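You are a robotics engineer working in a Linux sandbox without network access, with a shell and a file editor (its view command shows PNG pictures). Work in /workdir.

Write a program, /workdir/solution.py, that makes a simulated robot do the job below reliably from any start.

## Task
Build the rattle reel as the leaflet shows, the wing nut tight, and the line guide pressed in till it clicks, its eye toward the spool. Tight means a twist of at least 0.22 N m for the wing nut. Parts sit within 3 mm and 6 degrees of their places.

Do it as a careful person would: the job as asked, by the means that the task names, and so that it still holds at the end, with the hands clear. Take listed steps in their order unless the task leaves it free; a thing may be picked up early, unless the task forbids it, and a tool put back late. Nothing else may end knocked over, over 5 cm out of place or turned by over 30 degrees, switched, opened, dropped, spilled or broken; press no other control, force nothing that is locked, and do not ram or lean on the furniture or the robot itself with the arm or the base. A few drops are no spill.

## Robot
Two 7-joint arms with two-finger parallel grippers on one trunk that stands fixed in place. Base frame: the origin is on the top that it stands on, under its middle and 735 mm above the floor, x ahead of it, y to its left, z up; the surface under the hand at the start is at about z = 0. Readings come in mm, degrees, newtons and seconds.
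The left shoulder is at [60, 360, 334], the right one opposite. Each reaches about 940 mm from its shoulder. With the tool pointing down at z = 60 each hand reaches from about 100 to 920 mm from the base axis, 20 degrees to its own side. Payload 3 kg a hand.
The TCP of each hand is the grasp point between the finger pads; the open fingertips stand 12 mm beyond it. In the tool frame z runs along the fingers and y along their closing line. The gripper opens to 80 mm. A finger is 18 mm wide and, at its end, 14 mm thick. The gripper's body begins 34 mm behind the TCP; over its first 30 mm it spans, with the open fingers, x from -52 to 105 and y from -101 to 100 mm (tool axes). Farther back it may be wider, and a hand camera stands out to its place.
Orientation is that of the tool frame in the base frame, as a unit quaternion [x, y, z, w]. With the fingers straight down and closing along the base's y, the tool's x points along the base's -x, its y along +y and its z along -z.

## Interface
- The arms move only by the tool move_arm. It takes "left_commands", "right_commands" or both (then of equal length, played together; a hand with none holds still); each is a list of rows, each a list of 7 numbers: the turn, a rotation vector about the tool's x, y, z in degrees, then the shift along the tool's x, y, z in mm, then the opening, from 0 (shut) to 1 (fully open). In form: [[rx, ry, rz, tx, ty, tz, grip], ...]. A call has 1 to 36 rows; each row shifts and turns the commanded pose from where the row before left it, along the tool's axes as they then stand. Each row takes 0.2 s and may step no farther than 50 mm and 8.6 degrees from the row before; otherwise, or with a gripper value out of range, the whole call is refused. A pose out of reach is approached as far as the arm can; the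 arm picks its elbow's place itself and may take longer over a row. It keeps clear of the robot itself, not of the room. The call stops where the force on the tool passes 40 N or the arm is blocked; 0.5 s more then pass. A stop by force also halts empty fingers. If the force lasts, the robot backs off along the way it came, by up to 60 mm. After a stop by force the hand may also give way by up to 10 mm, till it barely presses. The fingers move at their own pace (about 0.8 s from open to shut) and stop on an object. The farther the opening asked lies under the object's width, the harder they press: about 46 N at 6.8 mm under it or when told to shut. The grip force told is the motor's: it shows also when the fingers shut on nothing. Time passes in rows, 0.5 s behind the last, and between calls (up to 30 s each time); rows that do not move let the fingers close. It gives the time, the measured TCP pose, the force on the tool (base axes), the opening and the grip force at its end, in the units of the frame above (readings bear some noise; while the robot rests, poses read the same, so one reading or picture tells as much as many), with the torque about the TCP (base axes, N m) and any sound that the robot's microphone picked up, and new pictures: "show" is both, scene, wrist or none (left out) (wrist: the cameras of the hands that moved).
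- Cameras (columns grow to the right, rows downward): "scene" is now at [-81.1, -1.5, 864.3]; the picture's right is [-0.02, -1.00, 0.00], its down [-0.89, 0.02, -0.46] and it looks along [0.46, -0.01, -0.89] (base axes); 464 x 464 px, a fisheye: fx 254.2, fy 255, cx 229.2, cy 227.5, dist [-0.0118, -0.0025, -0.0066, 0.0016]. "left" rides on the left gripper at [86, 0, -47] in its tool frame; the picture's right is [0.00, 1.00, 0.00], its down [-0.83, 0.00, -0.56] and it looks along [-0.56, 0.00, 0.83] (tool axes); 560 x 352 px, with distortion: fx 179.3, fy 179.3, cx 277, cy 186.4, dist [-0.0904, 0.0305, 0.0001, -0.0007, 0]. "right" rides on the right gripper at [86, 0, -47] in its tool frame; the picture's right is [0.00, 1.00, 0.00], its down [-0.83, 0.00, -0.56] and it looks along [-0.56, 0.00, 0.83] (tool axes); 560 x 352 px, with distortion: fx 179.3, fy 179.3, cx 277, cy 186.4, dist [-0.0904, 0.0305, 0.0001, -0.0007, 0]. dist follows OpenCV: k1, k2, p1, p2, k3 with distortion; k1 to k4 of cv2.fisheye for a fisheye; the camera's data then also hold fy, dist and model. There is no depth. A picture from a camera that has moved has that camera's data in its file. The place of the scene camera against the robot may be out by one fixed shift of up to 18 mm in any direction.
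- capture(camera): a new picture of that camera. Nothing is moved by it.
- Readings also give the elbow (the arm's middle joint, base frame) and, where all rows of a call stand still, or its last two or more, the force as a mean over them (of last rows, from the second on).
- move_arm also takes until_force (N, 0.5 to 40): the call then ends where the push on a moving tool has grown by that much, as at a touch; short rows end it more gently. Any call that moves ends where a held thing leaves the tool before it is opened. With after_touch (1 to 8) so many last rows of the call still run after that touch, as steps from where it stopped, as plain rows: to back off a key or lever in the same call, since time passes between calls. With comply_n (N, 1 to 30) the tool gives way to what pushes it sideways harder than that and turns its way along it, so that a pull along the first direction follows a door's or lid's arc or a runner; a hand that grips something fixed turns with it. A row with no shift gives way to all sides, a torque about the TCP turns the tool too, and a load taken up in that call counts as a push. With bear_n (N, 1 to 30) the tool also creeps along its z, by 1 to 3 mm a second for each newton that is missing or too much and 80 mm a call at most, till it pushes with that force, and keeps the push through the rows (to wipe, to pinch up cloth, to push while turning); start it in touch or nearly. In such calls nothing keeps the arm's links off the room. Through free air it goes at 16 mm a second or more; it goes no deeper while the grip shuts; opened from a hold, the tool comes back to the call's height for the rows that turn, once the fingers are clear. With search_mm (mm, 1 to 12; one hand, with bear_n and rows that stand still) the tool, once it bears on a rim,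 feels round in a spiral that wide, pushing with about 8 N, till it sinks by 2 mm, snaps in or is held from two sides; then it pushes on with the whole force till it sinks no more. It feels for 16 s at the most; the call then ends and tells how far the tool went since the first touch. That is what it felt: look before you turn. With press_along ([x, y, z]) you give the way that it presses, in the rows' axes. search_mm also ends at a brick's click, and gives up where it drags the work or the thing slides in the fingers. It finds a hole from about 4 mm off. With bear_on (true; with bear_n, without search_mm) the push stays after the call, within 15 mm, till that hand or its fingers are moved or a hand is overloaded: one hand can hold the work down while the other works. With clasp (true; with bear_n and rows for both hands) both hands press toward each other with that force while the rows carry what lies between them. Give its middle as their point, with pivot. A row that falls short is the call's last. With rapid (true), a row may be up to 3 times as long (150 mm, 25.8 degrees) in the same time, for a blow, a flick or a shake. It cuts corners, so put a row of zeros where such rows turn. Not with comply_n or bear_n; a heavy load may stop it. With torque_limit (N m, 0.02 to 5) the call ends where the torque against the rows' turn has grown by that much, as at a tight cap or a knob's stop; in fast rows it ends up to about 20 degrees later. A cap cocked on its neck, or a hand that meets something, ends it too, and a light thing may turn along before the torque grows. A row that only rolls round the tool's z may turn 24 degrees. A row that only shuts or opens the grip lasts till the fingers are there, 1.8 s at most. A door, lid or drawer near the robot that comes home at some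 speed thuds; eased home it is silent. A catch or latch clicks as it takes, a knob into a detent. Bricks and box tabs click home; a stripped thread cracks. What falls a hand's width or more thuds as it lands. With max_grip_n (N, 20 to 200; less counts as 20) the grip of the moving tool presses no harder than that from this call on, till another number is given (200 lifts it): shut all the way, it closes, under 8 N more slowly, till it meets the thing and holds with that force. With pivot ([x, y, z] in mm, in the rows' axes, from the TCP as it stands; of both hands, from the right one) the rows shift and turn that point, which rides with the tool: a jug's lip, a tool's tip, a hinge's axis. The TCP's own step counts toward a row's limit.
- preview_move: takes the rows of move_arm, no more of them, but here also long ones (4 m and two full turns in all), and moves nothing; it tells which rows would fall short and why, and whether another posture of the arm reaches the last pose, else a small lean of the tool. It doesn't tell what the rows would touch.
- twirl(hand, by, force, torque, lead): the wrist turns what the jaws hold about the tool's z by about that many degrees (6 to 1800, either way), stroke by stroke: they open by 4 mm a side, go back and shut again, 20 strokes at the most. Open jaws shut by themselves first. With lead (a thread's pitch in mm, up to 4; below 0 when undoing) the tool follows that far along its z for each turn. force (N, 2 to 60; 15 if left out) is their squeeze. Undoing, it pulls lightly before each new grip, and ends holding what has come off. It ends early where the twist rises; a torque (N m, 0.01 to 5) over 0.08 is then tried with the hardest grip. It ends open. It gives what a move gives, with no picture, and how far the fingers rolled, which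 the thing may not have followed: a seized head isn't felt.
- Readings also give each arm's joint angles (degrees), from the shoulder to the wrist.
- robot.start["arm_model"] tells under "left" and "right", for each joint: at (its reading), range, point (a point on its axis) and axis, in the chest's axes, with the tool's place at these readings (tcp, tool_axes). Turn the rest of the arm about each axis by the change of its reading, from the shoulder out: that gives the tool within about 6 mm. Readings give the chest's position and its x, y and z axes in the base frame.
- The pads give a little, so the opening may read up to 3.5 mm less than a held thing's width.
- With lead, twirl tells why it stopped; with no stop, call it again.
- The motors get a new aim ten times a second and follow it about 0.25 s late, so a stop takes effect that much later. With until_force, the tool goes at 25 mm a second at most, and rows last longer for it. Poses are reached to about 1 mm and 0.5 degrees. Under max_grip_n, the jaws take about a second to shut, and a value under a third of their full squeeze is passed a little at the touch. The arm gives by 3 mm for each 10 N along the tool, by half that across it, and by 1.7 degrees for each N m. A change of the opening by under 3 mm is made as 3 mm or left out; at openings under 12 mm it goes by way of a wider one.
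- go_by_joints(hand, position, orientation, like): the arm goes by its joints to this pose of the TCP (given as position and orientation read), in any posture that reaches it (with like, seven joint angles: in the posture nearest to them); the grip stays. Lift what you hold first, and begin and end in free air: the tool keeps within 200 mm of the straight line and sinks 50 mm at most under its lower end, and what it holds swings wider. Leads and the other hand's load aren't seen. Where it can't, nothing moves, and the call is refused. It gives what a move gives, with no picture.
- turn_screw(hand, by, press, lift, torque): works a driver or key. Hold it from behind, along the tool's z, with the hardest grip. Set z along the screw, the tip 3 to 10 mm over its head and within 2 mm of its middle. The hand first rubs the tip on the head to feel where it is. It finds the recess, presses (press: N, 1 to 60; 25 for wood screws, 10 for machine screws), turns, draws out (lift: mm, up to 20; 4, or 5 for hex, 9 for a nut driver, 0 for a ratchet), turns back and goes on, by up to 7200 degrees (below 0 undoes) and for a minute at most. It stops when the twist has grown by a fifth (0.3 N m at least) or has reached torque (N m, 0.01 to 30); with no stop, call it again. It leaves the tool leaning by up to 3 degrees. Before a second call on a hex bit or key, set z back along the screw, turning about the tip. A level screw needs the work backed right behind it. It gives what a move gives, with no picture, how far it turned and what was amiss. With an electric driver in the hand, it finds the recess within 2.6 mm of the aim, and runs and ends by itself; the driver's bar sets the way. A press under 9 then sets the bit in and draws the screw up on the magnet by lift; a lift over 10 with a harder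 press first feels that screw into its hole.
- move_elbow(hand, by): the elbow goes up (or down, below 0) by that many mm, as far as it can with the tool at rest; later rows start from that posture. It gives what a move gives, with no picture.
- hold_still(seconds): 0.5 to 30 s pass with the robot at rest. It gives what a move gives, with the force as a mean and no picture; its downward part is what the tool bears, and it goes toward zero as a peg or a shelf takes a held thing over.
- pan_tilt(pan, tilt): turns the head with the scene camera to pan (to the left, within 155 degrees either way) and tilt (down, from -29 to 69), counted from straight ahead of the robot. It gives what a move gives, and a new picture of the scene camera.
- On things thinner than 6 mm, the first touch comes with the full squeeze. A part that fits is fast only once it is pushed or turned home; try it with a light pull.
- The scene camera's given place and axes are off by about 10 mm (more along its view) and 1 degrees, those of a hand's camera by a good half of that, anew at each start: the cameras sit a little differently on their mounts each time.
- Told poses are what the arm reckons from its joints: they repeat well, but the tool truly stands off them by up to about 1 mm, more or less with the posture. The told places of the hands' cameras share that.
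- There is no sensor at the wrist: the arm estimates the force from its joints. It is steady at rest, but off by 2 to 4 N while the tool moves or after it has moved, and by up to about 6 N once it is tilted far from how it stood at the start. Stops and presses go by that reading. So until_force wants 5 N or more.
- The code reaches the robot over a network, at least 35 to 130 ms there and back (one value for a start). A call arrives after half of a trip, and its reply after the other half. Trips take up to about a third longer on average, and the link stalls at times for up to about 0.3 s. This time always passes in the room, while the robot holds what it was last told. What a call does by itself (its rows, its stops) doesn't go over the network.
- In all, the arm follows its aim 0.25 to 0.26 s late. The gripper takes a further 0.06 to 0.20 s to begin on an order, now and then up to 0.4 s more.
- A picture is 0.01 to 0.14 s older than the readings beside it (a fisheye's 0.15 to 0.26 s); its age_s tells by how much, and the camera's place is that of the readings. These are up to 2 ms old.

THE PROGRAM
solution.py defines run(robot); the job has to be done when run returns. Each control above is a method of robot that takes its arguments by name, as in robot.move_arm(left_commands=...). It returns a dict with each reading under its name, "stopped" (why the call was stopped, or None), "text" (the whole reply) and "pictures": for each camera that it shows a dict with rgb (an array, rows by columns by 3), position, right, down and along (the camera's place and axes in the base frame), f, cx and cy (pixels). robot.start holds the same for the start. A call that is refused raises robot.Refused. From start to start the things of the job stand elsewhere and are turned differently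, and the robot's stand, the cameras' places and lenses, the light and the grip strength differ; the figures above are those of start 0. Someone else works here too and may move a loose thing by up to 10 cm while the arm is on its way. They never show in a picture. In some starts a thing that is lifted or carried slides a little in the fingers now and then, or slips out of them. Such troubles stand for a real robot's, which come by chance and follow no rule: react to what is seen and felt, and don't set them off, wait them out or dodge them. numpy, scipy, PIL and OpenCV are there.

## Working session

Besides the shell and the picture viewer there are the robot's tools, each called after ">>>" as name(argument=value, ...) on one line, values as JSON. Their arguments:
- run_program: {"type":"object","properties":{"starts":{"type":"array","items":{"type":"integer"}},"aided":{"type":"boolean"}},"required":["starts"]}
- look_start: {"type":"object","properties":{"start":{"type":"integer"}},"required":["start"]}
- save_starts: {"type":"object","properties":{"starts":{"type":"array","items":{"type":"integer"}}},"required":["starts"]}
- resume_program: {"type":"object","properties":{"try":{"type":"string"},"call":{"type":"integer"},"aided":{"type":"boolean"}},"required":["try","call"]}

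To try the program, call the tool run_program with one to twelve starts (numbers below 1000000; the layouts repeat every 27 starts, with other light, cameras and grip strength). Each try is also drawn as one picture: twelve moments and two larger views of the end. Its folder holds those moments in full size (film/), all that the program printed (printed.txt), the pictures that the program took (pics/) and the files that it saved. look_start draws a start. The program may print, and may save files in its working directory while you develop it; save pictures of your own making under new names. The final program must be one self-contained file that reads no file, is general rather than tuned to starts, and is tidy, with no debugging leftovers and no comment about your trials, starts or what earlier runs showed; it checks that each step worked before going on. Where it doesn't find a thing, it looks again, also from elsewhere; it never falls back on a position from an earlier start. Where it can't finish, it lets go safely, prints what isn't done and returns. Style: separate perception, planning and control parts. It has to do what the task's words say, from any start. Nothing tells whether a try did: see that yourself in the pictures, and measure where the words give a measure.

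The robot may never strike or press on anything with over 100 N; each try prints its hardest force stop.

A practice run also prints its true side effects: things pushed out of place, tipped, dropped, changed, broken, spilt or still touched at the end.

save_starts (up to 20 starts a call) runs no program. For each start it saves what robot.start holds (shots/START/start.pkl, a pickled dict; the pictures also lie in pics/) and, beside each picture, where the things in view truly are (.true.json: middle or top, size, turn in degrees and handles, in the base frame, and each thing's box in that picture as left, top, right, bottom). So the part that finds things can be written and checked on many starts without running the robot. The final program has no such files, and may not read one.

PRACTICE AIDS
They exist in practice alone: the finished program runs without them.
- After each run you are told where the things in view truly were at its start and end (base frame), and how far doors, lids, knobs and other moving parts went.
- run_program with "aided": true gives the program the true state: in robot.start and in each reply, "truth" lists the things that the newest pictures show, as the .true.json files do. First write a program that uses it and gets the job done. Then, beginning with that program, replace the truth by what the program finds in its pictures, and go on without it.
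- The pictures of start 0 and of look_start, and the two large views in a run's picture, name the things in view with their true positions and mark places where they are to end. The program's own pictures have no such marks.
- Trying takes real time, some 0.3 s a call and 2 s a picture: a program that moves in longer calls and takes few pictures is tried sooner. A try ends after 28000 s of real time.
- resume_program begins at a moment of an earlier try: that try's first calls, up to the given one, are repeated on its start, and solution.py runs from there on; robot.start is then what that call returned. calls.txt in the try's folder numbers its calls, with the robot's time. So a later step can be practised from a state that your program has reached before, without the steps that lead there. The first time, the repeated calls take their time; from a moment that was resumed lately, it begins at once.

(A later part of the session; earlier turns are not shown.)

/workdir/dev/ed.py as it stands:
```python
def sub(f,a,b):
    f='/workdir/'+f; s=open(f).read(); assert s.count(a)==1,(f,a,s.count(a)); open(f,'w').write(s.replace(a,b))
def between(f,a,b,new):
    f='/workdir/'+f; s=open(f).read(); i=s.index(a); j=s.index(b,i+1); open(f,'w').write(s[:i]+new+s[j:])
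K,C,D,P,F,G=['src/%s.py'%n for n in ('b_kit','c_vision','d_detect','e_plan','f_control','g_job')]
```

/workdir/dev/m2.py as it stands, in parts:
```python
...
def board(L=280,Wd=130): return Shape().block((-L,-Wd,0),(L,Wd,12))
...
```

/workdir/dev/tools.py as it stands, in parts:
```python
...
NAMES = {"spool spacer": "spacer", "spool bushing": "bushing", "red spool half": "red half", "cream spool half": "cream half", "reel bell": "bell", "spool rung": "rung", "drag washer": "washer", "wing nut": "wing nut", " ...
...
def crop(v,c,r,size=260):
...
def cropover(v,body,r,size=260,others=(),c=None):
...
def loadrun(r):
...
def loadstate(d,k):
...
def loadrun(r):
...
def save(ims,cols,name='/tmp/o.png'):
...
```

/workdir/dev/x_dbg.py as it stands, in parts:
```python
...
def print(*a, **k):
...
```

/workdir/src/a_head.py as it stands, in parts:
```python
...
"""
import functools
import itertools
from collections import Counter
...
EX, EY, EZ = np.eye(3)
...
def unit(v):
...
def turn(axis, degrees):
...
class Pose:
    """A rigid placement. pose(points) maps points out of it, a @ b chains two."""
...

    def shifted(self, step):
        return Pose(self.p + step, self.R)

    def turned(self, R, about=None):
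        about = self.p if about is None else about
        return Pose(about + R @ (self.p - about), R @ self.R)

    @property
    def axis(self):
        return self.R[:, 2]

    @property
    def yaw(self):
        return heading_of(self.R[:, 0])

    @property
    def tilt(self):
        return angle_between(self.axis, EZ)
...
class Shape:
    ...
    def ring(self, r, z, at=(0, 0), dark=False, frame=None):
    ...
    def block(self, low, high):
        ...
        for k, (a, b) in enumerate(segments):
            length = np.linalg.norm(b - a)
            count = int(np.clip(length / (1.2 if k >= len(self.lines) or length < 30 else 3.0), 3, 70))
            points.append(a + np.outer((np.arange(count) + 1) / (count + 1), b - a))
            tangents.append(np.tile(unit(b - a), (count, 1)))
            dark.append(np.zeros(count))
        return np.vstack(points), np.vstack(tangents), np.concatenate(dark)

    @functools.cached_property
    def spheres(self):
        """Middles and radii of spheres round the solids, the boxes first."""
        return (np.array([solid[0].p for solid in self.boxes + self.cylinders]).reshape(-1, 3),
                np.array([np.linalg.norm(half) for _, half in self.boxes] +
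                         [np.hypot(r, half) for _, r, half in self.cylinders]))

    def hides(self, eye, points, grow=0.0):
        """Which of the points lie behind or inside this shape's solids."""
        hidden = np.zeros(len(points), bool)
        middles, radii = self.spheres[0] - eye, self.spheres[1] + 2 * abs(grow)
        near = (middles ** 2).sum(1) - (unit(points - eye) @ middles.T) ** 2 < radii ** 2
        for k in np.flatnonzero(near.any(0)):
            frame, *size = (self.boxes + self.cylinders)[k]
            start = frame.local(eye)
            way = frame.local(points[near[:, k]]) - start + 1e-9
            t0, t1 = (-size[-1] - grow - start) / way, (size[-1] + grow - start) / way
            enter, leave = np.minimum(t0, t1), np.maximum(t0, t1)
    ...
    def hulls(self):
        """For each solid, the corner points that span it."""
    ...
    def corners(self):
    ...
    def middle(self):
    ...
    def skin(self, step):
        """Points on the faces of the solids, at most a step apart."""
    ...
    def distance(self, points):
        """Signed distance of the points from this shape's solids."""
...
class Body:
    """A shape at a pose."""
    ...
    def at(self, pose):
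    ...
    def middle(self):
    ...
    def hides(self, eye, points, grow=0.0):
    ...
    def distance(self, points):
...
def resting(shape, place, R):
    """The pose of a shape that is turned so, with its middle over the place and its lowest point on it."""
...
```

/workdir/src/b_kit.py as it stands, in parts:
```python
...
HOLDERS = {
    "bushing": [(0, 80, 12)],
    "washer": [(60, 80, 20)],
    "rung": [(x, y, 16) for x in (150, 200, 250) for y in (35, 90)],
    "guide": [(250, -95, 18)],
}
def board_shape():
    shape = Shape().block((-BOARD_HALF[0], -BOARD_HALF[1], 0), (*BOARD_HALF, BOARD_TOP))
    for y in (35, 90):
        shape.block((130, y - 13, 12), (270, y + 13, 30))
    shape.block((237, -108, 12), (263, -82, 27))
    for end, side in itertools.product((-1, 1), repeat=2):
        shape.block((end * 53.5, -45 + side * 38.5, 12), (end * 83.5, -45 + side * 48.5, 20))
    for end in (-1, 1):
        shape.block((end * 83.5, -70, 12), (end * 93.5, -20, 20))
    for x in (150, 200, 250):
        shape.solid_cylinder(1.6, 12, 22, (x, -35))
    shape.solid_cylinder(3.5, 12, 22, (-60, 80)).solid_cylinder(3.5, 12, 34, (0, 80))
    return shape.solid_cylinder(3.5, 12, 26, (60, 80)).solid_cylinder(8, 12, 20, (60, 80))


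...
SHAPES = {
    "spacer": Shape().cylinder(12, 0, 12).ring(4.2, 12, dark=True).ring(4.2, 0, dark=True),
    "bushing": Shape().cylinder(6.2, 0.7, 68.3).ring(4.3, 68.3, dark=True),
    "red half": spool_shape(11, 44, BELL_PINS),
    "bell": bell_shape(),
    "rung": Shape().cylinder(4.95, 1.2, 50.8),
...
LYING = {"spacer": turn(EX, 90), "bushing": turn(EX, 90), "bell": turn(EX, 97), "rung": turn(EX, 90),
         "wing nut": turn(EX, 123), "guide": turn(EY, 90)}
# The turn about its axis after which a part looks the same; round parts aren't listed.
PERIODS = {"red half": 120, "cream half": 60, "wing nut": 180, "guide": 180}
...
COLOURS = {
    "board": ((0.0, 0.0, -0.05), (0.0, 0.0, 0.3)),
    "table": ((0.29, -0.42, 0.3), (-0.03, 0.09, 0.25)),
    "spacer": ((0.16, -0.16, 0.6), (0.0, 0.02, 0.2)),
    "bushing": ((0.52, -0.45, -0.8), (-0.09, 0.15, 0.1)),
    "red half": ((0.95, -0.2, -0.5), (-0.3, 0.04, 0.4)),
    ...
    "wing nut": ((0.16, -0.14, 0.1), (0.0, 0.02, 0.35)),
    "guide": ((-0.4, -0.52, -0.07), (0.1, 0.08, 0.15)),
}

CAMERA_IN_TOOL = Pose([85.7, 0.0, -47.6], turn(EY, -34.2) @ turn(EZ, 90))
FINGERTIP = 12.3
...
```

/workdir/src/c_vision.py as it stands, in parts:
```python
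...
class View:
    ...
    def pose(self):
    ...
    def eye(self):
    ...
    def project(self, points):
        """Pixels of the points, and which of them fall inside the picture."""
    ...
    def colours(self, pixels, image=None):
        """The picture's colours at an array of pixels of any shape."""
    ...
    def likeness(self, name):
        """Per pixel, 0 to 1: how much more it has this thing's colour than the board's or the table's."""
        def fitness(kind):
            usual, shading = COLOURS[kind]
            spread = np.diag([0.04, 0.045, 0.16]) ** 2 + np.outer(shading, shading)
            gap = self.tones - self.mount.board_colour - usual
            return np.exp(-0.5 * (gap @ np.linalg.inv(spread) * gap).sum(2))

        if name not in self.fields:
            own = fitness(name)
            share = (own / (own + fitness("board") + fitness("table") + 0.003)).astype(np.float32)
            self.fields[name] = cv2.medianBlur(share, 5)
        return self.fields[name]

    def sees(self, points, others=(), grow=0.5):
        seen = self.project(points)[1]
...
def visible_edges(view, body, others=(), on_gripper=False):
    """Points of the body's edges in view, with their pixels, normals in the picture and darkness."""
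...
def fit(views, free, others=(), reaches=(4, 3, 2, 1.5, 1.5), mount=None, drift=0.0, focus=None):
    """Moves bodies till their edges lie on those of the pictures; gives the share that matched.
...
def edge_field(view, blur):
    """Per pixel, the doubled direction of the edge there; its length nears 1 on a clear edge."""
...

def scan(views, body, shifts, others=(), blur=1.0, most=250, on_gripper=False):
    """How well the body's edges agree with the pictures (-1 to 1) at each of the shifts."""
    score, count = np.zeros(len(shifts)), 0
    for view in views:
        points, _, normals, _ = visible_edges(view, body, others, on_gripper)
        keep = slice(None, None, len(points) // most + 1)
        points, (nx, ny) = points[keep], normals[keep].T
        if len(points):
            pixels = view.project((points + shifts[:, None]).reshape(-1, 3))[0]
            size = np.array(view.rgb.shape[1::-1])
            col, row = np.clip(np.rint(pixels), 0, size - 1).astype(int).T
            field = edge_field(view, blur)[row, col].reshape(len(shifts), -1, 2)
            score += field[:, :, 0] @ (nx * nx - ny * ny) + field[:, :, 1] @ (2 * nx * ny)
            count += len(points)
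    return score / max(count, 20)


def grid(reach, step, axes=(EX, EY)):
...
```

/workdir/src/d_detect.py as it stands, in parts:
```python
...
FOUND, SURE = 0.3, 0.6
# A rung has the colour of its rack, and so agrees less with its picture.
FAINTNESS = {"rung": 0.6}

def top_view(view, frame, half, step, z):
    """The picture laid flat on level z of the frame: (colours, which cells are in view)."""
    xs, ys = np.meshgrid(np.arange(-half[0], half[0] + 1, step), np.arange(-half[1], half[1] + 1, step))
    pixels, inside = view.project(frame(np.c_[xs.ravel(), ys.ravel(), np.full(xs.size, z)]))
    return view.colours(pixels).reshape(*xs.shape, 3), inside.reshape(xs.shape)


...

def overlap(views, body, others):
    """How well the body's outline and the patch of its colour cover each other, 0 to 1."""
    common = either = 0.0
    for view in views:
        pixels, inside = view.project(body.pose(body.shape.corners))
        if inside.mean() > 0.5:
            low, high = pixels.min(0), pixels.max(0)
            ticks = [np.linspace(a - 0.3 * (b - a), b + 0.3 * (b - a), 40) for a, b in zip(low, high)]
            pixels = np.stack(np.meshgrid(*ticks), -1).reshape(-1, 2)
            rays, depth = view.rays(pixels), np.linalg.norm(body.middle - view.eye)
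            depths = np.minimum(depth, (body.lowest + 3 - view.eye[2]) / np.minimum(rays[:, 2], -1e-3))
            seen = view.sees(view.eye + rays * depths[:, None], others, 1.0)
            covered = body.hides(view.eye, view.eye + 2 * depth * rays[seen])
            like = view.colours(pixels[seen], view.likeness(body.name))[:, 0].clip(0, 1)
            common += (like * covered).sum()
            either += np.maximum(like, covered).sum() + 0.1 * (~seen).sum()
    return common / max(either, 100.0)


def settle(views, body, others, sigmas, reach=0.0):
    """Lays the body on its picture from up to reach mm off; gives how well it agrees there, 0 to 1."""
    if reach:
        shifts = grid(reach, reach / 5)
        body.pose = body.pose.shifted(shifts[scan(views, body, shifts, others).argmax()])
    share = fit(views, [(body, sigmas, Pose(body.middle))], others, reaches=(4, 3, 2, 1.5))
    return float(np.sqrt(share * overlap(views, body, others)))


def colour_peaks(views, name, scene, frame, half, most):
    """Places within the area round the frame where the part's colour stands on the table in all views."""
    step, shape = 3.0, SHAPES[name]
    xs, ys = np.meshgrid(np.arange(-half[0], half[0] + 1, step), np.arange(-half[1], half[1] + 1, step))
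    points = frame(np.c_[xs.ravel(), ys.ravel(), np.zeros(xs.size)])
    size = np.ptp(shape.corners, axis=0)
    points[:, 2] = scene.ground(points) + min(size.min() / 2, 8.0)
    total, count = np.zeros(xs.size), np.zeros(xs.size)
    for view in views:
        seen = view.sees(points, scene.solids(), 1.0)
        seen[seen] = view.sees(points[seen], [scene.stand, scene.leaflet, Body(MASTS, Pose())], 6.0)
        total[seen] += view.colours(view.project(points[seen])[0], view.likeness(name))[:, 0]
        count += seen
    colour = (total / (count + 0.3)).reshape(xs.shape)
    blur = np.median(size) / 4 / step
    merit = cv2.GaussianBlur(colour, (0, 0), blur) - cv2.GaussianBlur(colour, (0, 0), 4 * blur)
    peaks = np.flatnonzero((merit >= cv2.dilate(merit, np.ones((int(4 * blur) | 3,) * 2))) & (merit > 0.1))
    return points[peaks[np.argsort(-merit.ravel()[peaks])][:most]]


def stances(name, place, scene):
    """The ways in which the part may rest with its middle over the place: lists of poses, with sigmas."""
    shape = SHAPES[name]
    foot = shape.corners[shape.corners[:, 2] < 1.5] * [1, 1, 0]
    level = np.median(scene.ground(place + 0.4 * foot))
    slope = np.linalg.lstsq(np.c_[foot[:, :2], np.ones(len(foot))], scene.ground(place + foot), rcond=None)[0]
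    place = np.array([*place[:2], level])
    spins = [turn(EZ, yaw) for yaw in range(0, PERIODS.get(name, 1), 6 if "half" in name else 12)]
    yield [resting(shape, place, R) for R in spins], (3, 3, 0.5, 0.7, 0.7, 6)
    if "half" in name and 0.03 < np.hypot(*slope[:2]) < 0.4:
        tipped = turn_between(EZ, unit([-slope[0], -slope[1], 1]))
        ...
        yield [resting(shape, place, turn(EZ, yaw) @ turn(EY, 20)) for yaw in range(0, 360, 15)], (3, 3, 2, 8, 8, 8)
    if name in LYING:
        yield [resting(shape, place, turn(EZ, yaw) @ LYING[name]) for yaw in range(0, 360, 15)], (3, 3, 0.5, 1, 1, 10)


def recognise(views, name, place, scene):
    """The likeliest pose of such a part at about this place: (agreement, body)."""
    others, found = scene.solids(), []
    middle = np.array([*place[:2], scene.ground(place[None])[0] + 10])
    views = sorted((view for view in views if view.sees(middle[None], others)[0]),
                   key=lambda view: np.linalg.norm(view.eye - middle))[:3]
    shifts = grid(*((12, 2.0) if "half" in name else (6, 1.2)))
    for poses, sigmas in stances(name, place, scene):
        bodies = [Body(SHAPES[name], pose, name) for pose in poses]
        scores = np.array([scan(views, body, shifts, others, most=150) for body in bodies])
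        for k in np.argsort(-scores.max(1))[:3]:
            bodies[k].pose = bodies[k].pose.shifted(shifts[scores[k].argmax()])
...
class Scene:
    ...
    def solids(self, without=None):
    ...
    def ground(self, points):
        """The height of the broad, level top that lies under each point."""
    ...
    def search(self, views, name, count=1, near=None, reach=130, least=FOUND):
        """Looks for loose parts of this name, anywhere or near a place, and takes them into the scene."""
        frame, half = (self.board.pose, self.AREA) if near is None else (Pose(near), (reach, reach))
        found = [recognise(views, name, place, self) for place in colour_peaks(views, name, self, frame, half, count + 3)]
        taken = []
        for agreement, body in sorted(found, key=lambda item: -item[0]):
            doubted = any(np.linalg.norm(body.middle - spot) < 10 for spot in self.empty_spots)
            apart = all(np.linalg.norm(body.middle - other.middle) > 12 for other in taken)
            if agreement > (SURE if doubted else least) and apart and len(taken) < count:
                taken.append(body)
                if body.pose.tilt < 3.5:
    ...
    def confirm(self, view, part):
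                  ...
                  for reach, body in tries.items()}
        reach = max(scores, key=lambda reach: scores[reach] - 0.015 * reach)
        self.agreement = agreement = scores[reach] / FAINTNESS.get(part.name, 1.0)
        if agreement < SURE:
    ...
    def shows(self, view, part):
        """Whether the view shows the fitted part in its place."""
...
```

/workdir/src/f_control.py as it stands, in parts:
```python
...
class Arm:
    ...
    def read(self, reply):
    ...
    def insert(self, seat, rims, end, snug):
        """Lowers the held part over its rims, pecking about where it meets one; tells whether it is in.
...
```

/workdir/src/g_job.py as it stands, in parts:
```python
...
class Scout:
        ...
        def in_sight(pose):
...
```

View /tmp/o.png

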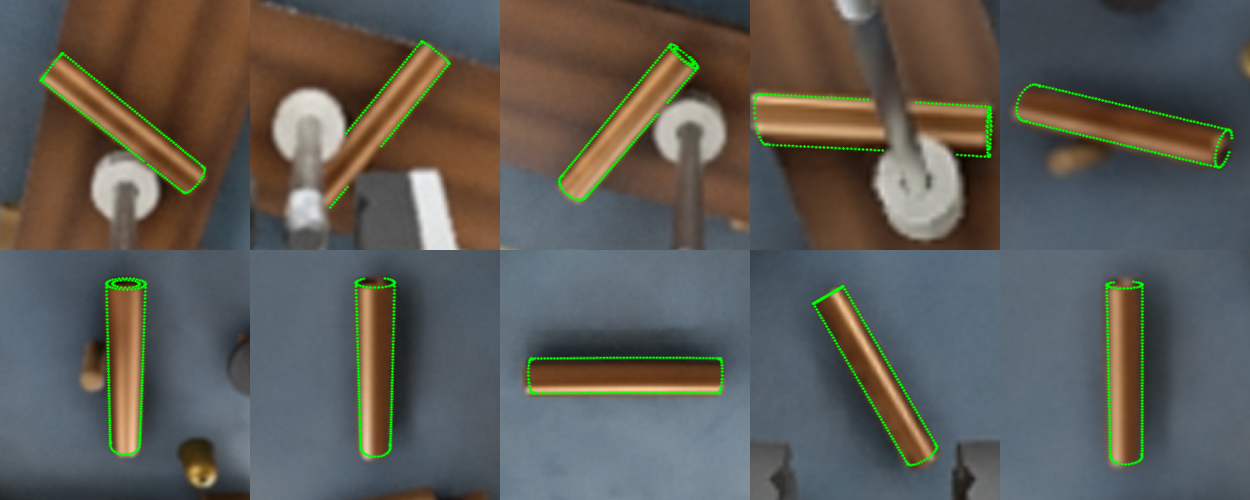

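```bash
cd /workdir; ls runs | grep -E "^0(3[0-9]|4[01])" | tr '\n' ' '; cat > dev/t.py <<'E'
from off import *
from collections import defaultdict
R=defaultdict(list)
for run in ('037_start2','037_start7','037_start23','030_start6','041_start23'):
    try: d,V=loadrun(run)
    except Exception as e: print(run,e); continue
    ks=sorted(k for k in d['states'] if isinstance(k,int))
    for k in ks:
        if k+1 not in ks: continue
        sc,_=loadstate(d,k+1); part=sc.built[-1]; n0,n1=d['states'][k][0],d['states'][k+1][0]
        lo=d['states'][k-2][0] if k-2 in ks else n0
        vs=[(n,v) for n,v in V.items() if lo<n<=n1]
        for n,v in vs:
            present=n==vs[-1][0]
            if v.meta['held'] or (n>n0 and not present): continue
            j=max(q for q in ks if d['states'][q][0]<n)
            if present: s=sc
            else:
                s,_=loadstate(d,j+1)
                if part.name in('bell','rung','cream half') and len(s.built)<3: continue
                s.built.append(part)
            ok=s.shows(v,part)
            if s.count>20:
                b=part.at(part.pose); ov=overlap([v],s.seen,s.solids(part)); R[part.name,present].append((ok,round(s.share,2),round(ov,2),round(float(scan([v],s.seen,grid(0,1),s.solids(part))[0]),2)))
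for k in sorted(R):
    a=np.array(R[k],float); print(k,len(a),'yes %.2f'%a[:,0].mean(),'share',np.percentile(a[:,1],[0,50,100]),'ov',np.percentile(a[:,2],[0,50,100]),'scan',np.percentile(a[:,3],[0,50,100]))
E
python3 -c "import sys;sys.path.insert(0,'dev');exec(open('dev/t.py').read())"
```

```text
030_start6 031_start0 031_start2 031_start23 031_start5 031_start7 031_start8 032_start2 033_start2 034_start2 035_start2 036_start2 037_start2 037_start23 037_start7 037_start8 038_start23 039_start23 040_start23 041_start23 ('bell', False) 40 yes 0.00 share [0.   0.08 0.46] ov [0.   0.   0.06] scan [-0.15  0.03  0.23]
('bell', True) 9 yes 0.78 share [0.42 0.61 0.85] ov [0.01 0.12 0.15] scan [0.2  0.42 0.51]
('bushing', True) 3 yes 1.00 share [0.52 0.6  0.76] ov [0.17 0.2  0.24] scan [0.46 0.47 0.53]
('cream half', False) 5 yes 0.00 share [0.11 0.13 0.15] ov [0.   0.01 0.07] scan [0.05 0.09 0.15]
('cream half', True) 4 yes 1.00 share [0.66 0.79 0.84] ov [0.73 0.79 0.81] scan [0.64 0.67 0.71]
('red half', False) 11 yes 0.00 share [0.06 0.09 0.14] ov [0.   0.02 0.28] scan [0.   0.02 0.14]
('red half', True) 3 yes 1.00 share [0.67 0.76 0.76] ov [0.72 0.85 0.87] scan [0.43 0.43 0.58]
('rung', False) 51 yes 0.06 share [0.03 0.17 0.82] ov [0.   0.   0.16] scan [-0.26 -0.04  0.72]
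('rung', True) 18 yes 1.00 share [0.63 0.86 0.97] ov [0.15 0.31 0.48] scan [0.49 0.67 0.83]
('spacer', True) 3 yes 1.00 share [0.82 0.91 0.95] ov [0.84 0.85 0.86] scan [0.82 0.82 0.85]
('washer', False) 12 yes 0.00 share [0.19 0.29 0.39] ov [0.   0.   0.01] scan [-0.07  0.11  0.26]
('washer', True) 4 yes 1.00 share [0.73 0.78 0.79] ov [0.72 0.74 0.79] scan [0.75 0.79 0.81]
('wing nut', False) 22 yes 0.00 share [0.08 0.2  0.24] ov [0.08 0.12 0.37] scan [-0.14  0.01  0.15]
('wing nut', True) 4 yes 1.00 share [0.55 0.69 0.73] ov [0.39 0.43 0.48] scan [0.24 0.33 0.4 ]
```

```bash
cd /workdir; cat > dev/t.py <<'E'
from off import *
ims=[];ims2=[]
for run in ('037_start2','037_start7','037_start23'):
    d,V=loadrun(run)
    ks=sorted(k for k in d['states'] if isinstance(k,int))
    for k in ks:
        if k+1 not in ks or k<3 or k>11: continue
        sc,_=loadstate(d,k+1); part=sc.built[-1]; n0,n1=d['states'][k][0],d['states'][k+1][0]
        if part.name=='bell':
            v=[v for n,v in V.items() if n<=n1][-1]; ims.append(crop(v,part.middle,30,160)[0])
            P=part.pose(part.shape.skin(2)); P=P[v.sees(P+1.5*unit(v.eye-P),sc.solids(),-0.3)]; P=P[~np.isnan(P[:,0])]
            print(run,np.percentile(v.colours(v.project(0.8*P+0.2*part.middle)[0],v.tones)-v.mount.board_colour,[20,50,80],axis=0).T.ravel())
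            continue
        for n,v in V.items():
            if d['states'][k-2][0]<n<=n0 and not v.meta['held']:
                j=max(q for q in ks if d['states'][q][0]<n); s,_=loadstate(d,j+1); s.built.append(part)
                if s.shows(v,part): ims2.append(cropover(v,s.seen,50,160,s.solids(part))); print('fp',run,n,s.count,s.share)
save(ims+ims2,6)
E
python3 -c "import sys;sys.path.insert(0,'dev');exec(open('dev/t.py').read())"
```

```text
037_start2 [ 0.42  0.81  1.05 -0.96 -0.81 -0.57 -1.14 -0.77  0.1 ]
037_start2 [ 0.49  0.81  1.11 -1.1  -0.98 -0.79 -1.14 -0.73 -0.19]
037_start2 [ 0.54  0.85  0.97 -1.13 -1.04 -0.89 -1.08 -0.87 -0.31]
fp 037_start2 197 30 0.6152868866920471
037_start7 [ 0.46  0.81  0.96 -0.77 -0.62 -0.36 -0.84 -0.6  -0.  ]
037_start7 [ 0.45  0.76  0.91 -1.03 -0.97 -0.82 -0.85 -0.61 -0.19]
037_start7 [ 0.39  0.63  0.92 -1.01 -0.83 -0.65 -1.02 -0.48 -0.02]
fp 037_start7 176 96 0.527373731136322
037_start23 [ 0.44  0.81  1.14 -0.94 -0.78 -0.6  -1.24 -0.82 -0.07]
037_start23 [ 0.51  0.81  0.91 -1.09 -1.   -0.91 -0.92 -0.77 -0.26]
037_start23 [ 0.34  0.53  0.86 -0.92 -0.73 -0.56 -0.64 -0.28  0.37]
fp 037_start23 180 96 0.8158204555511475
```

View /tmp/o.png

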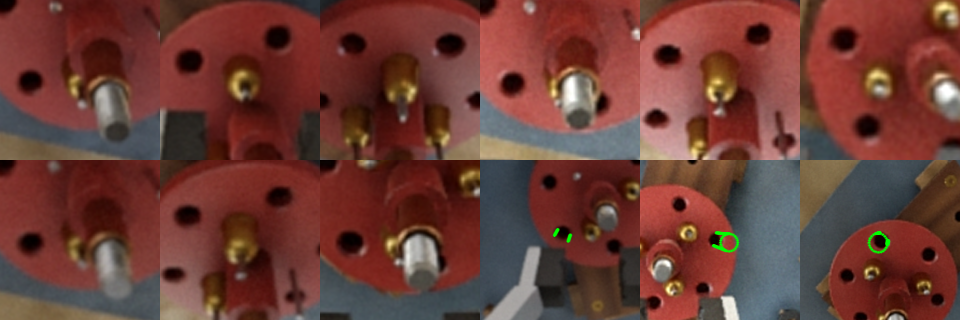

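```bash
cd /workdir; python3 - <<'E'
import sys; sys.path.insert(0,'dev')
from ed import *
sub(K,'''# The turn about its axis after''','''# These are told by their edges: a rung has the table's colour, and the bushing nearly the bracket's.
RODS = ("rung", "bushing")
# The turn about its axis after''')
sub(K,'''    "guide": ((-0.4, -0.52, -0.07), (0.1, 0.08, 0.15)),
''','''    "guide": ((-0.4, -0.52, -0.07), (0.1, 0.08, 0.15)),
    "bushing in the light": ((0.52, -0.55, -0.15), (-0.09, 0.1, 0.35)),
    "bell by the red half": ((0.75, -0.88, -0.62), (-0.24, 0.06, 0.4)),
''')
sub(C,'''        def fitness(kind):
            usual, shading = COLOURS[kind]
            spread = np.diag([0.04, 0.045, 0.16]) ** 2 + np.outer(shading, shading)
''','''        def fitness(kind, width=1.0):
            usual, shading = COLOURS[kind]
            spread = np.diag([0.04 * width, 0.045 * width, 0.16]) ** 2 + np.outer(shading, shading)
''')
sub(C,'''            own = fitness(name)
''','''            own = fitness(name)
            if name == "bushing":
                own += fitness("bushing in the light", 1.5)
            elif name == "bell":
                own += fitness("bell by the red half", 2.5) * cv2.dilate(self.likeness("red half"), np.ones((25, 25)))
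''')
between(D,"# A rung has the colour of its rack","\n\ndef top_view","")
between(D,"def overlap(","def colour_peaks",'''def overlap(views, body, others):
    """How much of the body's outline has its colour, and how well outline and patch cover each other, 0 to 1."""
    common = inner = either = 0.0
    for view in views:
        pixels, inside = view.project(body.pose(body.shape.corners))
        if inside.mean() > 0.5:
            low, high = pixels.min(0), pixels.max(0)
            ticks = [np.linspace(a - 0.3 * (b - a), b + 0.3 * (b - a), 40) for a, b in zip(low, high)]
            pixels = np.stack(np.meshgrid(*ticks), -1).reshape(-1, 2)
            rays, depth = view.rays(pixels), np.linalg.norm(body.middle - view.eye)
            depths = np.minimum(depth, (body.lowest + 3 - view.eye[2]) / np.minimum(rays[:, 2], -1e-3))
            seen = view.sees(view.eye + rays * depths[:, None], others, 1.0)
            covered = body.hides(view.eye, view.eye + 2 * depth * rays[seen])
            like = view.colours(pixels[seen], view.likeness(body.name))[:, 0].clip(0, 1)
            common += (like * covered).sum()
            inner += covered.sum()
            either += np.maximum(like, covered).sum() + 0.1 * (~seen).sum()
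    return common / max(inner, 40.0), common / max(either, 100.0)


def settle(views, body, others, sigmas, reach=0.0):
    """Lays the body on its picture from up to reach mm off; gives how well it agrees there, 0 to 1."""
    if reach:
        shifts = grid(reach, reach / 5)
        body.pose = body.pose.shifted(shifts[scan(views, body, shifts, others).argmax()])
    share = fit(views, [(body, sigmas, Pose(body.middle))], others, reaches=(4, 3, 2, 1.5))
    coloured, covered = overlap(views, body, others)
    if body.name in RODS:
        return float((1.6 * scan(views, body, grid(0.5, 0.5), others).max() - 0.3) * min(4 * coloured, 1))
    return float(np.sqrt(share * covered))


def nearest_views(views, point, others):
    seeing = [view for view in views if view.sees(point[None], others)[0]]
    return sorted(seeing, key=lambda view: np.linalg.norm(view.eye - point))[:3]


''')
sub(D,'''def stances(name''','''def edge_peaks(views, name, scene, frame, half, most):
    """Places within the area round the frame where the edges of a rod show, standing or lying."""
    shape, others, tile, found = SHAPES[name], scene.solids(), 32, []
    turns = [np.eye(3), *(turn(EZ, yaw) @ LYING[name] for yaw in range(0, 180, 12))]
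    for x, y in itertools.product(*(np.arange(-reach, reach + 1, tile) for reach in half)):
        place, shifts = frame([x, y, 0]), grid(tile / 2, 2.0)
        levels = scene.ground(place + shifts)
        place[2], shifts[:, 2] = levels.max(), levels - levels.max()
        seeing = nearest_views(views, place + 8 * EZ, others)
        if len(seeing) >= min(len(views), 2):
            for R in turns:
                scores = scan(seeing, Body(shape, resting(shape, place, R)), shifts, most=50)
                found.append((scores.max(), place + shifts[scores.argmax()]))
    places = []
    for _, place in sorted(found, key=lambda item: -item[0]):
        if len(places) < most and all(np.linalg.norm(place - other) > 15 for other in places):
            places.append(place)
    return places


def stances(name''')
sub(D,'''    if name in LYING:
        yield [resting(shape, place, turn(EZ, yaw) @ LYING[name]) for yaw in range(0, 360, 15)], (3, 3, 0.5, 1, 1, 10)
''','''    if name in RODS:
        yield [resting(shape, place, turn(EZ, yaw) @ LYING[name]) for yaw in range(0, 180, 8)], (3, 3, 1.5, 4, 4, 10)
        yield [Pose(place, turn(EZ, yaw) @ turn(EX, tilt)) for tilt in (12, 24, 38, 54, 70)
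               for yaw in range(0, 360, 20 if tilt < 30 else 10)], (3, 3, 3, 6, 6, 6)
    elif name in LYING:
        yield [resting(shape, place, turn(EZ, yaw) @ LYING[name]) for yaw in range(0, 360, 15)], (3, 3, 0.5, 1, 1, 10)
''')
between(D,"    middle = np.array([*place[:2], scene.ground(place[None])[0] + 10])","    for poses, sigmas in stances",'''    views = nearest_views(views, np.array([*place[:2], scene.ground(place[None])[0] + 10]), others)
    shifts = grid(*((12, 2.0) if "half" in name else (9, 1.5) if name in RODS else (6, 1.2)))
''')
sub(D,'''        found = [recognise(views, name, place, self) for place in colour_peaks(views, name, self, frame, half, count + 3)]
        taken = []
''','''        finders = [colour_peaks, edge_peaks] if name in RODS else [colour_peaks]
        found = [recognise(views, name, place, self) for finder in finders
                 for place in finder(views, name, self, frame, half, count + 3)]
        self.found, taken = found, []
''')
sub(D,'''            if agreement > (SURE if doubted else least) and apart and len(taken) < count:''','''            apart &= all(other.distance(body.middle[None])[0] > 0 for other in self.solids() if other.name != "red half")
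            if agreement > (SURE if doubted else least) and apart and len(taken) < count:''')
sub(D,'''scores[reach] / FAINTNESS.get(part.name, 1.0)''','''scores[reach]''')
E
cat > dev/t.py <<'E'
from off import *
def case(run,key,name,ks=None,nv=3,reach=180):
    d,V=loadrun(run); sc,_=loadstate(d,key); views=[V[k] for k in ks] if ks else [V[k] for k in V if k>d['states'][key][0]][:nv]
    place=np.mean([v.tool.p for v in views],0); t0=time.time()
    T={tuple(t['centre']):t for v in views for t in v.meta['truth'] if NAMES.get(t['name'])==name and not any(np.linalg.norm(b.middle-t['centre'])<5 for b in sc.loose+sc.built if b.name==name)}
    got=sc.search(views,name,count=len(T),near=place,reach=reach); print(run,key,name,'%.0fs'%(time.time()-t0),[(tuple(map(int,c)),t['tilt']) for c,t in T.items()])
    out=[]
    for a,b in sorted(sc.found,key=lambda x:-x[0]):
        ok=min(np.linalg.norm(b.middle-c) for c in T)
        if a>0.2 and not any(np.linalg.norm(b.middle-o)<3 for o in out): out.append(b.middle); print('   %s %.2f'%('TRUE ' if ok<3 else 'near ' if ok<25 else '     ',a),b.middle.round(),round(b.pose.tilt),'*'*(b in got))
if __name__=='__main__':
  case('044_start109','d207','rung');case('044_start109','d115','rung',nv=2); case('044_start118','d213','rung');case('044_start118','d96','rung',nv=2); case('043_start101','c78','bushing',nv=2); case('043_start104','c78','bushing',nv=2)
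  case('044_start109','d230','washer',nv=2);case('044_start118','d236','washer',nv=2);case('044_start109','d253','guide',nv=2);case('044_start118','d259','guide',nv=2)
E
cp dev/t.py dev/t_drop.py; python3 -c "import sys;sys.path.insert(0,'dev');exec(open('dev/t.py').read())"
```

```text
044_start109 d207 rung 33s [((295, -145, 21), 100), ((398, -230, 38), 0), ((427, -277, 17), 90), ((517, -177, 17), 90), ((518, -244, 56), 0), ((385, -206, 38), 0)]
   TRUE  0.93 [ 386. -207.   38.] 0 *
   TRUE  0.83 [ 517. -177.   18.] 91 *
   TRUE  0.80 [ 398. -231.   38.] 0 *
   TRUE  0.73 [ 427. -277.   17.] 90 *
         0.52 [ 441. -245.   56.] 12 *
         0.52 [ 450. -245.   55.] 11 
         0.48 [ 459. -265.   49.] 39 *
         0.48 [ 446. -232.   55.] 2 
         0.42 [ 351. -262.   16.] 91 
         0.33 [ 485. -221.   36.] 76 
         0.27 [ 537. -273.   38.] 71 
044_start109 d115 rung 15s [((295, -145, 21), 100), ((517, -177, 17), 90)]
   near  0.91 [ 505. -188.   17.] 90 *
         0.89 [ 482. -282.   54.] 23 *
   near  0.85 [ 294. -144.   17.] 91 
         0.71 [ 461. -271.   19.] 72 
         0.60 [ 453. -277.   45.] 54 
         0.59 [ 500. -172.   37.] 63 
         0.56 [ 465. -275.   37.] 65 
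         0.53 [ 436. -261.   39.] 77 
         0.42 [ 508. -231.   38.] 71 
         0.41 [ 458. -244.   31.] 90 
044_start118 d213 rung 31s [((397, -169, 17), 90), ((594, -388, 5), 90), ((396, -173, 27), 86), ((313, -186, 75), 21), ((351, -113, 17), 90), ((332, -134, 17), 90)]
   near  0.99 [ 387. -169.   19.] 95 *
   near  0.83 [ 386. -176.   24.] 71 
   TRUE  0.55 [ 595. -387.    5.] 90 *
         0.24 [ 518. -147.    3.] 91 
         0.20 [ 459. -248.   38.] 73 
         0.20 [ 562. -274.   41.] 56 
044_start118 d96 rung 14s [((313, -186, 75), 20)]
   near  0.92 [ 313. -188.   80.] 6 *
         0.58 [ 482. -292.   19.] 72 
         0.53 [ 460. -247.   36.] 66 
         0.44 [ 470. -278.   55.] 3 
         0.39 [ 475. -110.    9.] 70 
         0.32 [ 457. -249.   57.] 21 
         0.25 [ 501. -237.   37.] 65 
043_start101 c78 bushing 11s [((283, -203, 37), 90)]
   TRUE  0.77 [ 284. -204.   38.] 85 *
         0.42 [ 448. -271.   36.] 87 
         0.38 [ 421. -237.   57.] 40 
         0.34 [ 313. -207.   64.] 25 
043_start104 c78 bushing 13s [((379, -125, 18), 90)]
         1.05 [ 501. -308.   19.] 89 
         1.04 [ 483. -290.   19.] 90 
   near  0.86 [ 379. -124.   15.] 77 *
   near  0.60 [ 379. -127.   23.] 71 
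         0.46 [ 429. -408.   46.] 0 
         0.25 [ 452. -254.   45.] 71 
044_start109 d230 washer 0s [((419, -153, 22), 0)]
   near  0.56 [ 419. -153.   14.] 0 
044_start118 d236 washer 0s [((337, -199, 57), 0)]
   TRUE  0.71 [ 337. -199.   57.] 0 *
044_start109 d253 guide 1s [((238, -161, 37), 90)]
   TRUE  0.55 [ 239. -162.   37.] 90 *
044_start118 d259 guide 0s [((184, -100, 18), 90)]
   TRUE  0.55 [ 186. -101.   18.] 90 *
```

```bash
cd /workdir; python3 - <<'E'
import sys; sys.path.insert(0,'dev')
from ed import *
sub('src/a_head.py','import functools\n','import copy\nimport functools\n')
sub('src/a_head.py','''    @property
    def middle(self):
        return (self.corners.min(0)''','''    @functools.cached_property
    def creases(self):
        """Points along all the edges of the boxes."""
        lines = [np.linspace(a, b, int(np.linalg.norm(b - a)) + 2) for hull in self.hulls[:len(self.boxes)]
                 for (i, a), (k, b) in itertools.combinations(enumerate(hull), 2) if i ^ k in (1, 2, 4)]
        return np.vstack([np.zeros((0, 3)), *lines])

    @property
    def middle(self):
        return (self.corners.min(0)''')
sub(C,'''def scan(views''','''def apart_from(view, bodies):
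    """A copy of the view in which a scan doesn't find the edges that these bodies explain."""
    known = np.zeros(view.rgb.shape[:2], np.uint8)
    for body in bodies:
        points = np.vstack([body.pose(body.shape.creases), visible_edges(view, body)[0] if body.shape.lines or body.shape.rings else body.middle])
        pixels = view.project(points[view.sees(points + 1.2 * unit(view.eye - points), bodies, -0.3)])[0]
        known[tuple(np.rint(pixels).astype(int).T[::-1])] = 1
    rest = copy.copy(view)
    rest.fields = {**view.fields, 1.0: edge_field(view, 1.0) * (1 - cv2.dilate(known, np.ones((5, 5))))[:, :, None]}
    return rest


def scan(views''')
sub(D,'''        finders = [colour_peaks, edge_peaks] if name in RODS else [colour_peaks]
        found = [recognise(views, name, place, self) for finder in finders
                 for place in finder(views, name, self, frame, half, count + 3)]
''','''        places = list(colour_peaks(views, name, self, frame, half, count + 3))
        if name in RODS:
            views = [apart_from(view, self.solids()) for view in views]
            places += edge_peaks(views, name, self, frame, half, count + 3)
        found = [recognise(views, name, place, self) for place in places]
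        for at in HOLDERS.get(name, ()):
            body = Body(SHAPES[name], self.board.pose @ Pose(at), name)
            seeing = nearest_views(views, body.pose(SHAPES[name].middle * 2 + 8 * EZ), self.solids())
            found.append((settle(seeing, body, self.solids(), (1, 1, 0.5, 0.7, 0.7, 3)) + 0.1, body))
''')
sub(D,'''            apart = all(np.linalg.norm(body.middle - other.middle) > 12 for other in taken)
            apart &= all(other.distance(body.middle[None])[0] > 0 for other in self.solids() if other.name != "red half")
''','''            apart = all(np.linalg.norm(body.middle - other.middle) > 12 for other in self.loose + taken)
''')
sub(D,'''    if body.name in RODS:
        return float((1.6 * scan(views, body, grid(0.5, 0.5), others).max() - 0.3) * min(4 * coloured, 1))
''','''    if body.name in RODS:
        bare, shown = (sum(len(visible_edges(view, body, hiding)[0]) for view in views) for hiding in ((), others))
        edges = scan(views, body, grid(0.5, 0.5), others).max() * min(shown / max(0.7 * bare, 1), 1)
        return float((1.6 * edges - 0.2) * min(4 * coloured, 1))
''')
E
python3 -c "import sys;sys.path.insert(0,'dev');exec(open('dev/t.py').read())"
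```

```text
044_start109 d207 rung 33s [((295, -145, 21), 100), ((398, -230, 38), 0), ((427, -277, 17), 90), ((517, -177, 17), 90), ((518, -244, 56), 0), ((385, -206, 38), 0)]
   TRUE  1.00 [ 386. -207.   38.] 0 *
   TRUE  0.88 [ 398. -231.   38.] 0 *
   TRUE  0.83 [ 427. -277.   17.] 90 *
   near  0.66 [ 514. -179.   18.] 91 *
         0.63 [ 503. -224.   35.] 65 *
         0.58 [ 450. -246.   55.] 9 *
         0.48 [ 549. -274.   50.] 35 
         0.47 [ 495. -217.   37.] 69 
   near  0.46 [ 514. -180.   12.] 69 
   near  0.44 [ 516. -239.   49.] 54 
   near  0.37 [ 527. -246.   42.] 0 
         0.37 [ 451. -250.   42.] 0 
         0.27 [ 461. -263.   48.] 35 
   near  0.24 [ 428. -271.   37.] 90 
         0.24 [ 451. -248.   55.] 1 
044_start109 d115 rung 14s [((295, -145, 21), 100), ((517, -177, 17), 90)]
         0.51 [ 482. -290.   51.] 42 
         0.51 [ 137. -315.   15.] 52 *
         0.48 [ 482. -176.   48.] 39 *
         0.46 [ 503. -226.   35.] 92 
         0.33 [ 461. -267.   35.] 91 
   near  0.33 [ 298. -150.   28.] 54 
         0.29 [ 452. -260.   52.] 32 
         0.24 [ 108. -127.   18.] 91 
044_start118 d213 rung 36s [((397, -169, 17), 90), ((594, -388, 5), 90), ((396, -173, 27), 86), ((313, -186, 75), 21), ((351, -113, 17), 90), ((332, -134, 17), 90)]
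   near  1.09 [ 387. -169.   19.] 95 *
   near  0.93 [ 386. -176.   24.] 71 
   TRUE  0.65 [ 595. -387.    5.] 90 *
         0.36 [ 524. -319.   42.] 0 *
         0.31 [ 626. -431.    6.] 71 *
         0.31 [ 608. -435.    6.] 67 *
         0.31 [ 630. -434.    4.] 70 
         0.27 [ 546. -266.   31.] 95 
         0.23 [ 523. -319.   55.] 0 
         0.21 [ 641. -407.   10.] 70 
         0.20 [ 475. -280.   48.] 35 
044_start118 d96 rung 12s [((313, -186, 75), 20)]
   near  0.89 [ 313. -187.   81.] 6 *
         0.36 [ 504. -225.   34.] 91 
         0.33 [ 107. -126.   17.] 90 
         0.24 [ 488. -209.   34.] 90 
043_start101 c78 bushing 12s [((283, -203, 37), 90)]
   TRUE  0.75 [ 284. -204.   38.] 85 *
         0.26 [ 315. -201.   64.] 20 
043_start104 c78 bushing 12s [((379, -125, 18), 90)]
   near  0.73 [ 379. -124.   15.] 77 *
   near  0.70 [ 379. -127.   23.] 71 
   near  0.68 [ 376. -128.   17.] 93 
044_start109 d230 washer 0s [((419, -153, 22), 0)]
   TRUE  0.89 [ 419. -153.   22.] 0 *
   near  0.56 [ 419. -153.   14.] 0 
044_start118 d236 washer 0s [((337, -199, 57), 0)]
   TRUE  0.71 [ 337. -199.   57.] 0 *
044_start109 d253 guide 0s [((238, -161, 37), 90)]
   TRUE  0.55 [ 239. -162.   37.] 90 *
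044_start118 d259 guide 0s [((184, -100, 18), 90)]
   TRUE  0.55 [ 186. -101.   18.] 90 *
```

```bash
cd /workdir; cat > dev/t.py <<'E'
from off import *
ims=[]
for run,key,nv,top in (('044_start109','d207',3,(3,4,5,6)),('044_start109','d115',2,(0,1,2)),('044_start118','d96',2,(0,))):
    d,V=loadrun(run); sc,_=loadstate(d,key); views=[V[k] for k in V if k>d['states'][key][0]][:nv]; place=np.mean([v.tool.p for v in views],0); others=sc.solids()
    sc.search(views,'rung',count=6 if key=='d207' else 2,near=place,reach=180); out=[]
    for a,b in sorted(sc.found,key=lambda x:-x[0]):
        if not any(np.linalg.norm(b.middle-o.middle)<3 for _,o in out): out.append((a,b))
    for k in top:
        a,b=out[k]
        for v in (views+views)[:3]:
            im=cropover(v,b,45,200,others,b.middle); cv2.putText(im,'%.2f sh %.2f'%(a,fit([v],[(b.at(b.pose),np.zeros(6))],others,reaches=(1.5,))),(2,14),0,.45,(255,255,0)); ims.append(im)
save(ims,6)
E
python3 -c "import sys;sys.path.insert(0,'dev');exec(open('dev/t.py').read())"
```

```text
(no output)
```

View /tmp/o.png

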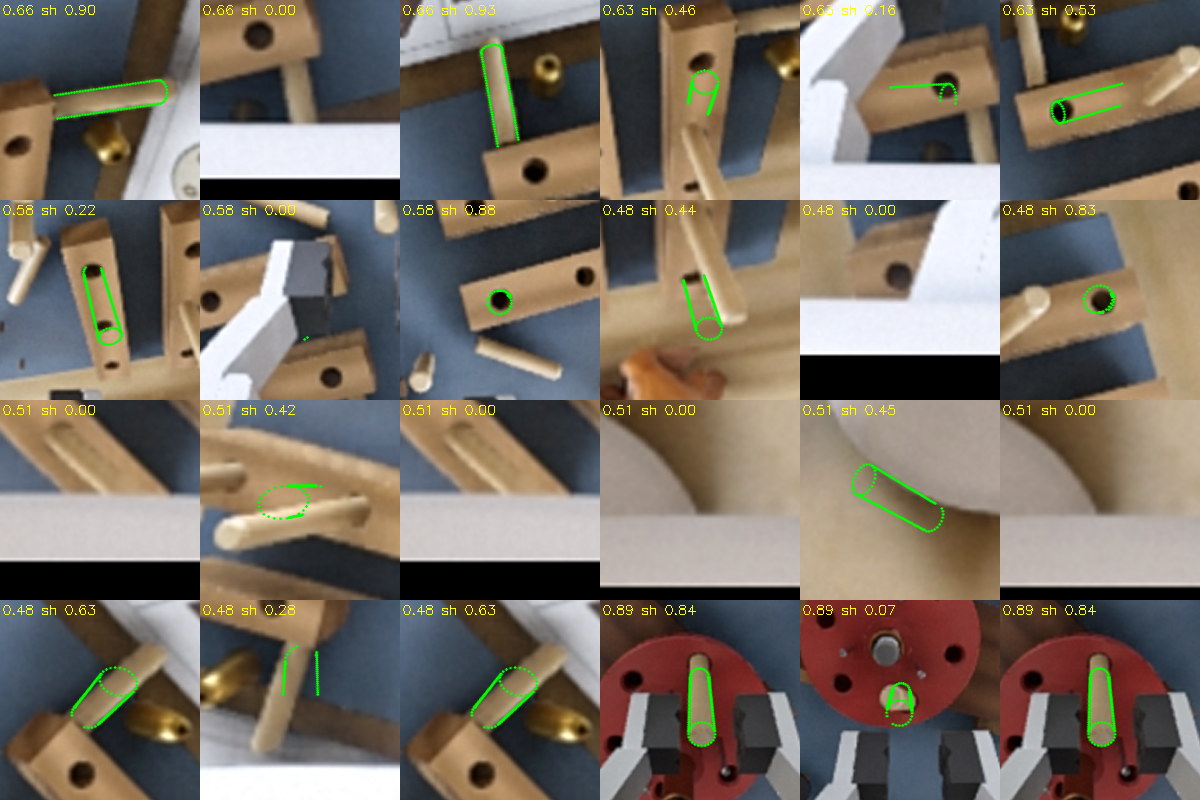

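```bash
cd /workdir; python3 - <<'E'
import sys; sys.path.insert(0,'dev')
from ed import *
sub(K,'''        shape.block((130, y - 13, 12), (270, y + 13, 30))
''','''        shape.block((130, y - 13, 12), (270, y + 13, 30))
    for x, y, _ in HOLDERS["rung"]:
        shape.ring(5.3, 30, (x, y), dark=True)
''')
sub(D,'''        bare, shown = (sum(len(visible_edges(view, body, hiding)[0]) for view in views) for hiding in ((), others))
        edges = scan(views, body, grid(0.5, 0.5), others).max() * min(shown / max(0.7 * bare, 1), 1)
        return float((1.6 * edges - 0.2) * min(4 * coloured, 1))
''','''        edges = [scan([view], body, grid(0.5, 0.5), others).max() for view in views if in_sight(view, body, others)]
        edges += [0.25] * (len(edges) < min(max(len(views), 1), 2))
        return float((0.8 * (np.mean(edges) + min(edges)) - 0.15) * min(4 * coloured, 1))
''')
sub(D,'''def settle(views''','''def in_sight(view, body, others):
    """Whether the view has a fair share of the body's edges."""
    bare = visible_edges(view, body, on_gripper=True)[0]
    return len(visible_edges(view, body, others)[0]) > max(0.4 * len(bare), 20)


def settle(views''')
sub(D,'''        yield [Pose(place, turn(EZ, yaw) @ turn(EX, tilt)) for tilt in (12, 24, 38, 54, 70)
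''','''        yield [Pose(place + (tilt / 10 - 4) * EZ, turn(EZ, yaw) @ turn(EX, tilt)) for tilt in (10, 20, 34, 48, 62, 76)
''')
sub(D,'''        scores = np.array([scan(views, body, shifts, others, most=150) for body in bodies])
''','''        scores = np.array([sum(scan([view], body, shifts, others, most=150) for view in views) + 0 * shifts[:, 0] for body in bodies])
''')
sub(D,'''        places = list(colour_peaks(views, name, self, frame, half, count + 3))
        if name in RODS:
''','''        places, self.given = list(colour_peaks(views, name, self, frame, half, count + 3)), len(views)
        if name in RODS:
''')
sub(D,'''places, self.given = list(colour_peaks(views, name, self, frame, half, count + 3)), len(views)''','''places = list(colour_peaks(views, name, self, frame, half, count + 3))''')
E
sed -i 's/,nv=2)/)/g' dev/t_drop.py; python3 -c "import sys;sys.path.insert(0,'dev');exec(open('dev/t_drop.py').read())"
```

```text
044_start109 d207 rung 34s [((295, -145, 21), 100), ((398, -230, 38), 0), ((427, -277, 17), 90), ((517, -177, 17), 90), ((518, -244, 56), 0), ((385, -206, 38), 0)]
   TRUE  0.99 [ 386. -207.   38.] 0 *
   TRUE  0.87 [ 398. -231.   38.] 0 *
   TRUE  0.83 [ 427. -277.   17.] 90 *
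   near  0.79 [ 499. -192.   19.] 86 *
   near  0.64 [ 515. -179.   15.] 75 *
         0.32 [ 493. -214.   32.] 78 *
   near  0.27 [ 429. -275.   34.] 97 
   near  0.23 [ 527. -246.   42.] 0 
         0.22 [ 459. -262.   47.] 29 
044_start109 d115 rung 24s [((295, -145, 21), 100), ((517, -177, 17), 90)]
         0.58 [ 138. -313.   17.] 47 *
   near  0.43 [ 294. -142.   32.] 12 *
         0.35 [ 487. -284.   42.] 0 
         0.35 [ 526. -245.   42.] 0 
         0.35 [ 522. -320.   42.] 0 
         0.35 [ 561. -281.   42.] 0 
         0.26 [ 108. -128.   18.] 90 
         0.22 [ 490. -193.   29.] 105 
044_start118 d213 rung 41s [((397, -169, 17), 90), ((594, -388, 5), 90), ((396, -173, 27), 86), ((313, -186, 75), 21), ((351, -113, 17), 90), ((332, -134, 17), 90)]
   near  1.14 [ 387. -169.   19.] 95 *
   near  0.98 [ 388. -175.   24.] 74 
   TRUE  0.70 [ 595. -387.    5.] 90 *
         0.32 [ 625. -432.    6.] 93 *
         0.23 [ 623. -430.   12.] 81 
044_start118 d96 rung 24s [((313, -186, 75), 20)]
   TRUE  0.52 [ 313. -186.   76.] 20 *
         0.37 [ 174. -367.   22.] 20 
         0.36 [ 107. -126.   17.] 90 
         0.35 [ 451. -249.   43.] 0 
         0.35 [ 526. -245.   42.] 0 
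         0.35 [ 523. -320.   42.] 0 
         0.33 [ 179. -361.   22.] 20 
         0.32 [ 487. -284.   42.] 0 
         0.27 [ 493. -214.   33.] 89 
043_start101 c78 bushing 24s [((283, -203, 37), 90)]
   TRUE  0.74 [ 284. -204.   38.] 87 *
   near  0.52 [ 289. -201.   43.] 75 
         0.25 [ 276. -164.   42.] 81 
043_start104 c78 bushing 18s [((379, -125, 18), 90)]
   TRUE  0.92 [ 379. -124.   16.] 91 *
   TRUE  0.78 [ 378. -125.   20.] 75 
044_start109 d230 washer 0s [((419, -153, 22), 0)]
   TRUE  0.89 [ 419. -153.   22.] 0 *
   near  0.47 [ 419. -153.   14.] 0 
044_start118 d236 washer 0s [((337, -199, 57), 0)]
   TRUE  0.63 [ 337. -199.   57.] 0 *
044_start109 d253 guide 1s [((238, -161, 37), 90)]
   TRUE  0.58 [ 239. -162.   37.] 91 *
044_start118 d259 guide 1s [((184, -100, 18), 90)]
   TRUE  0.42 [ 182. -100.   19.] 90 *
```

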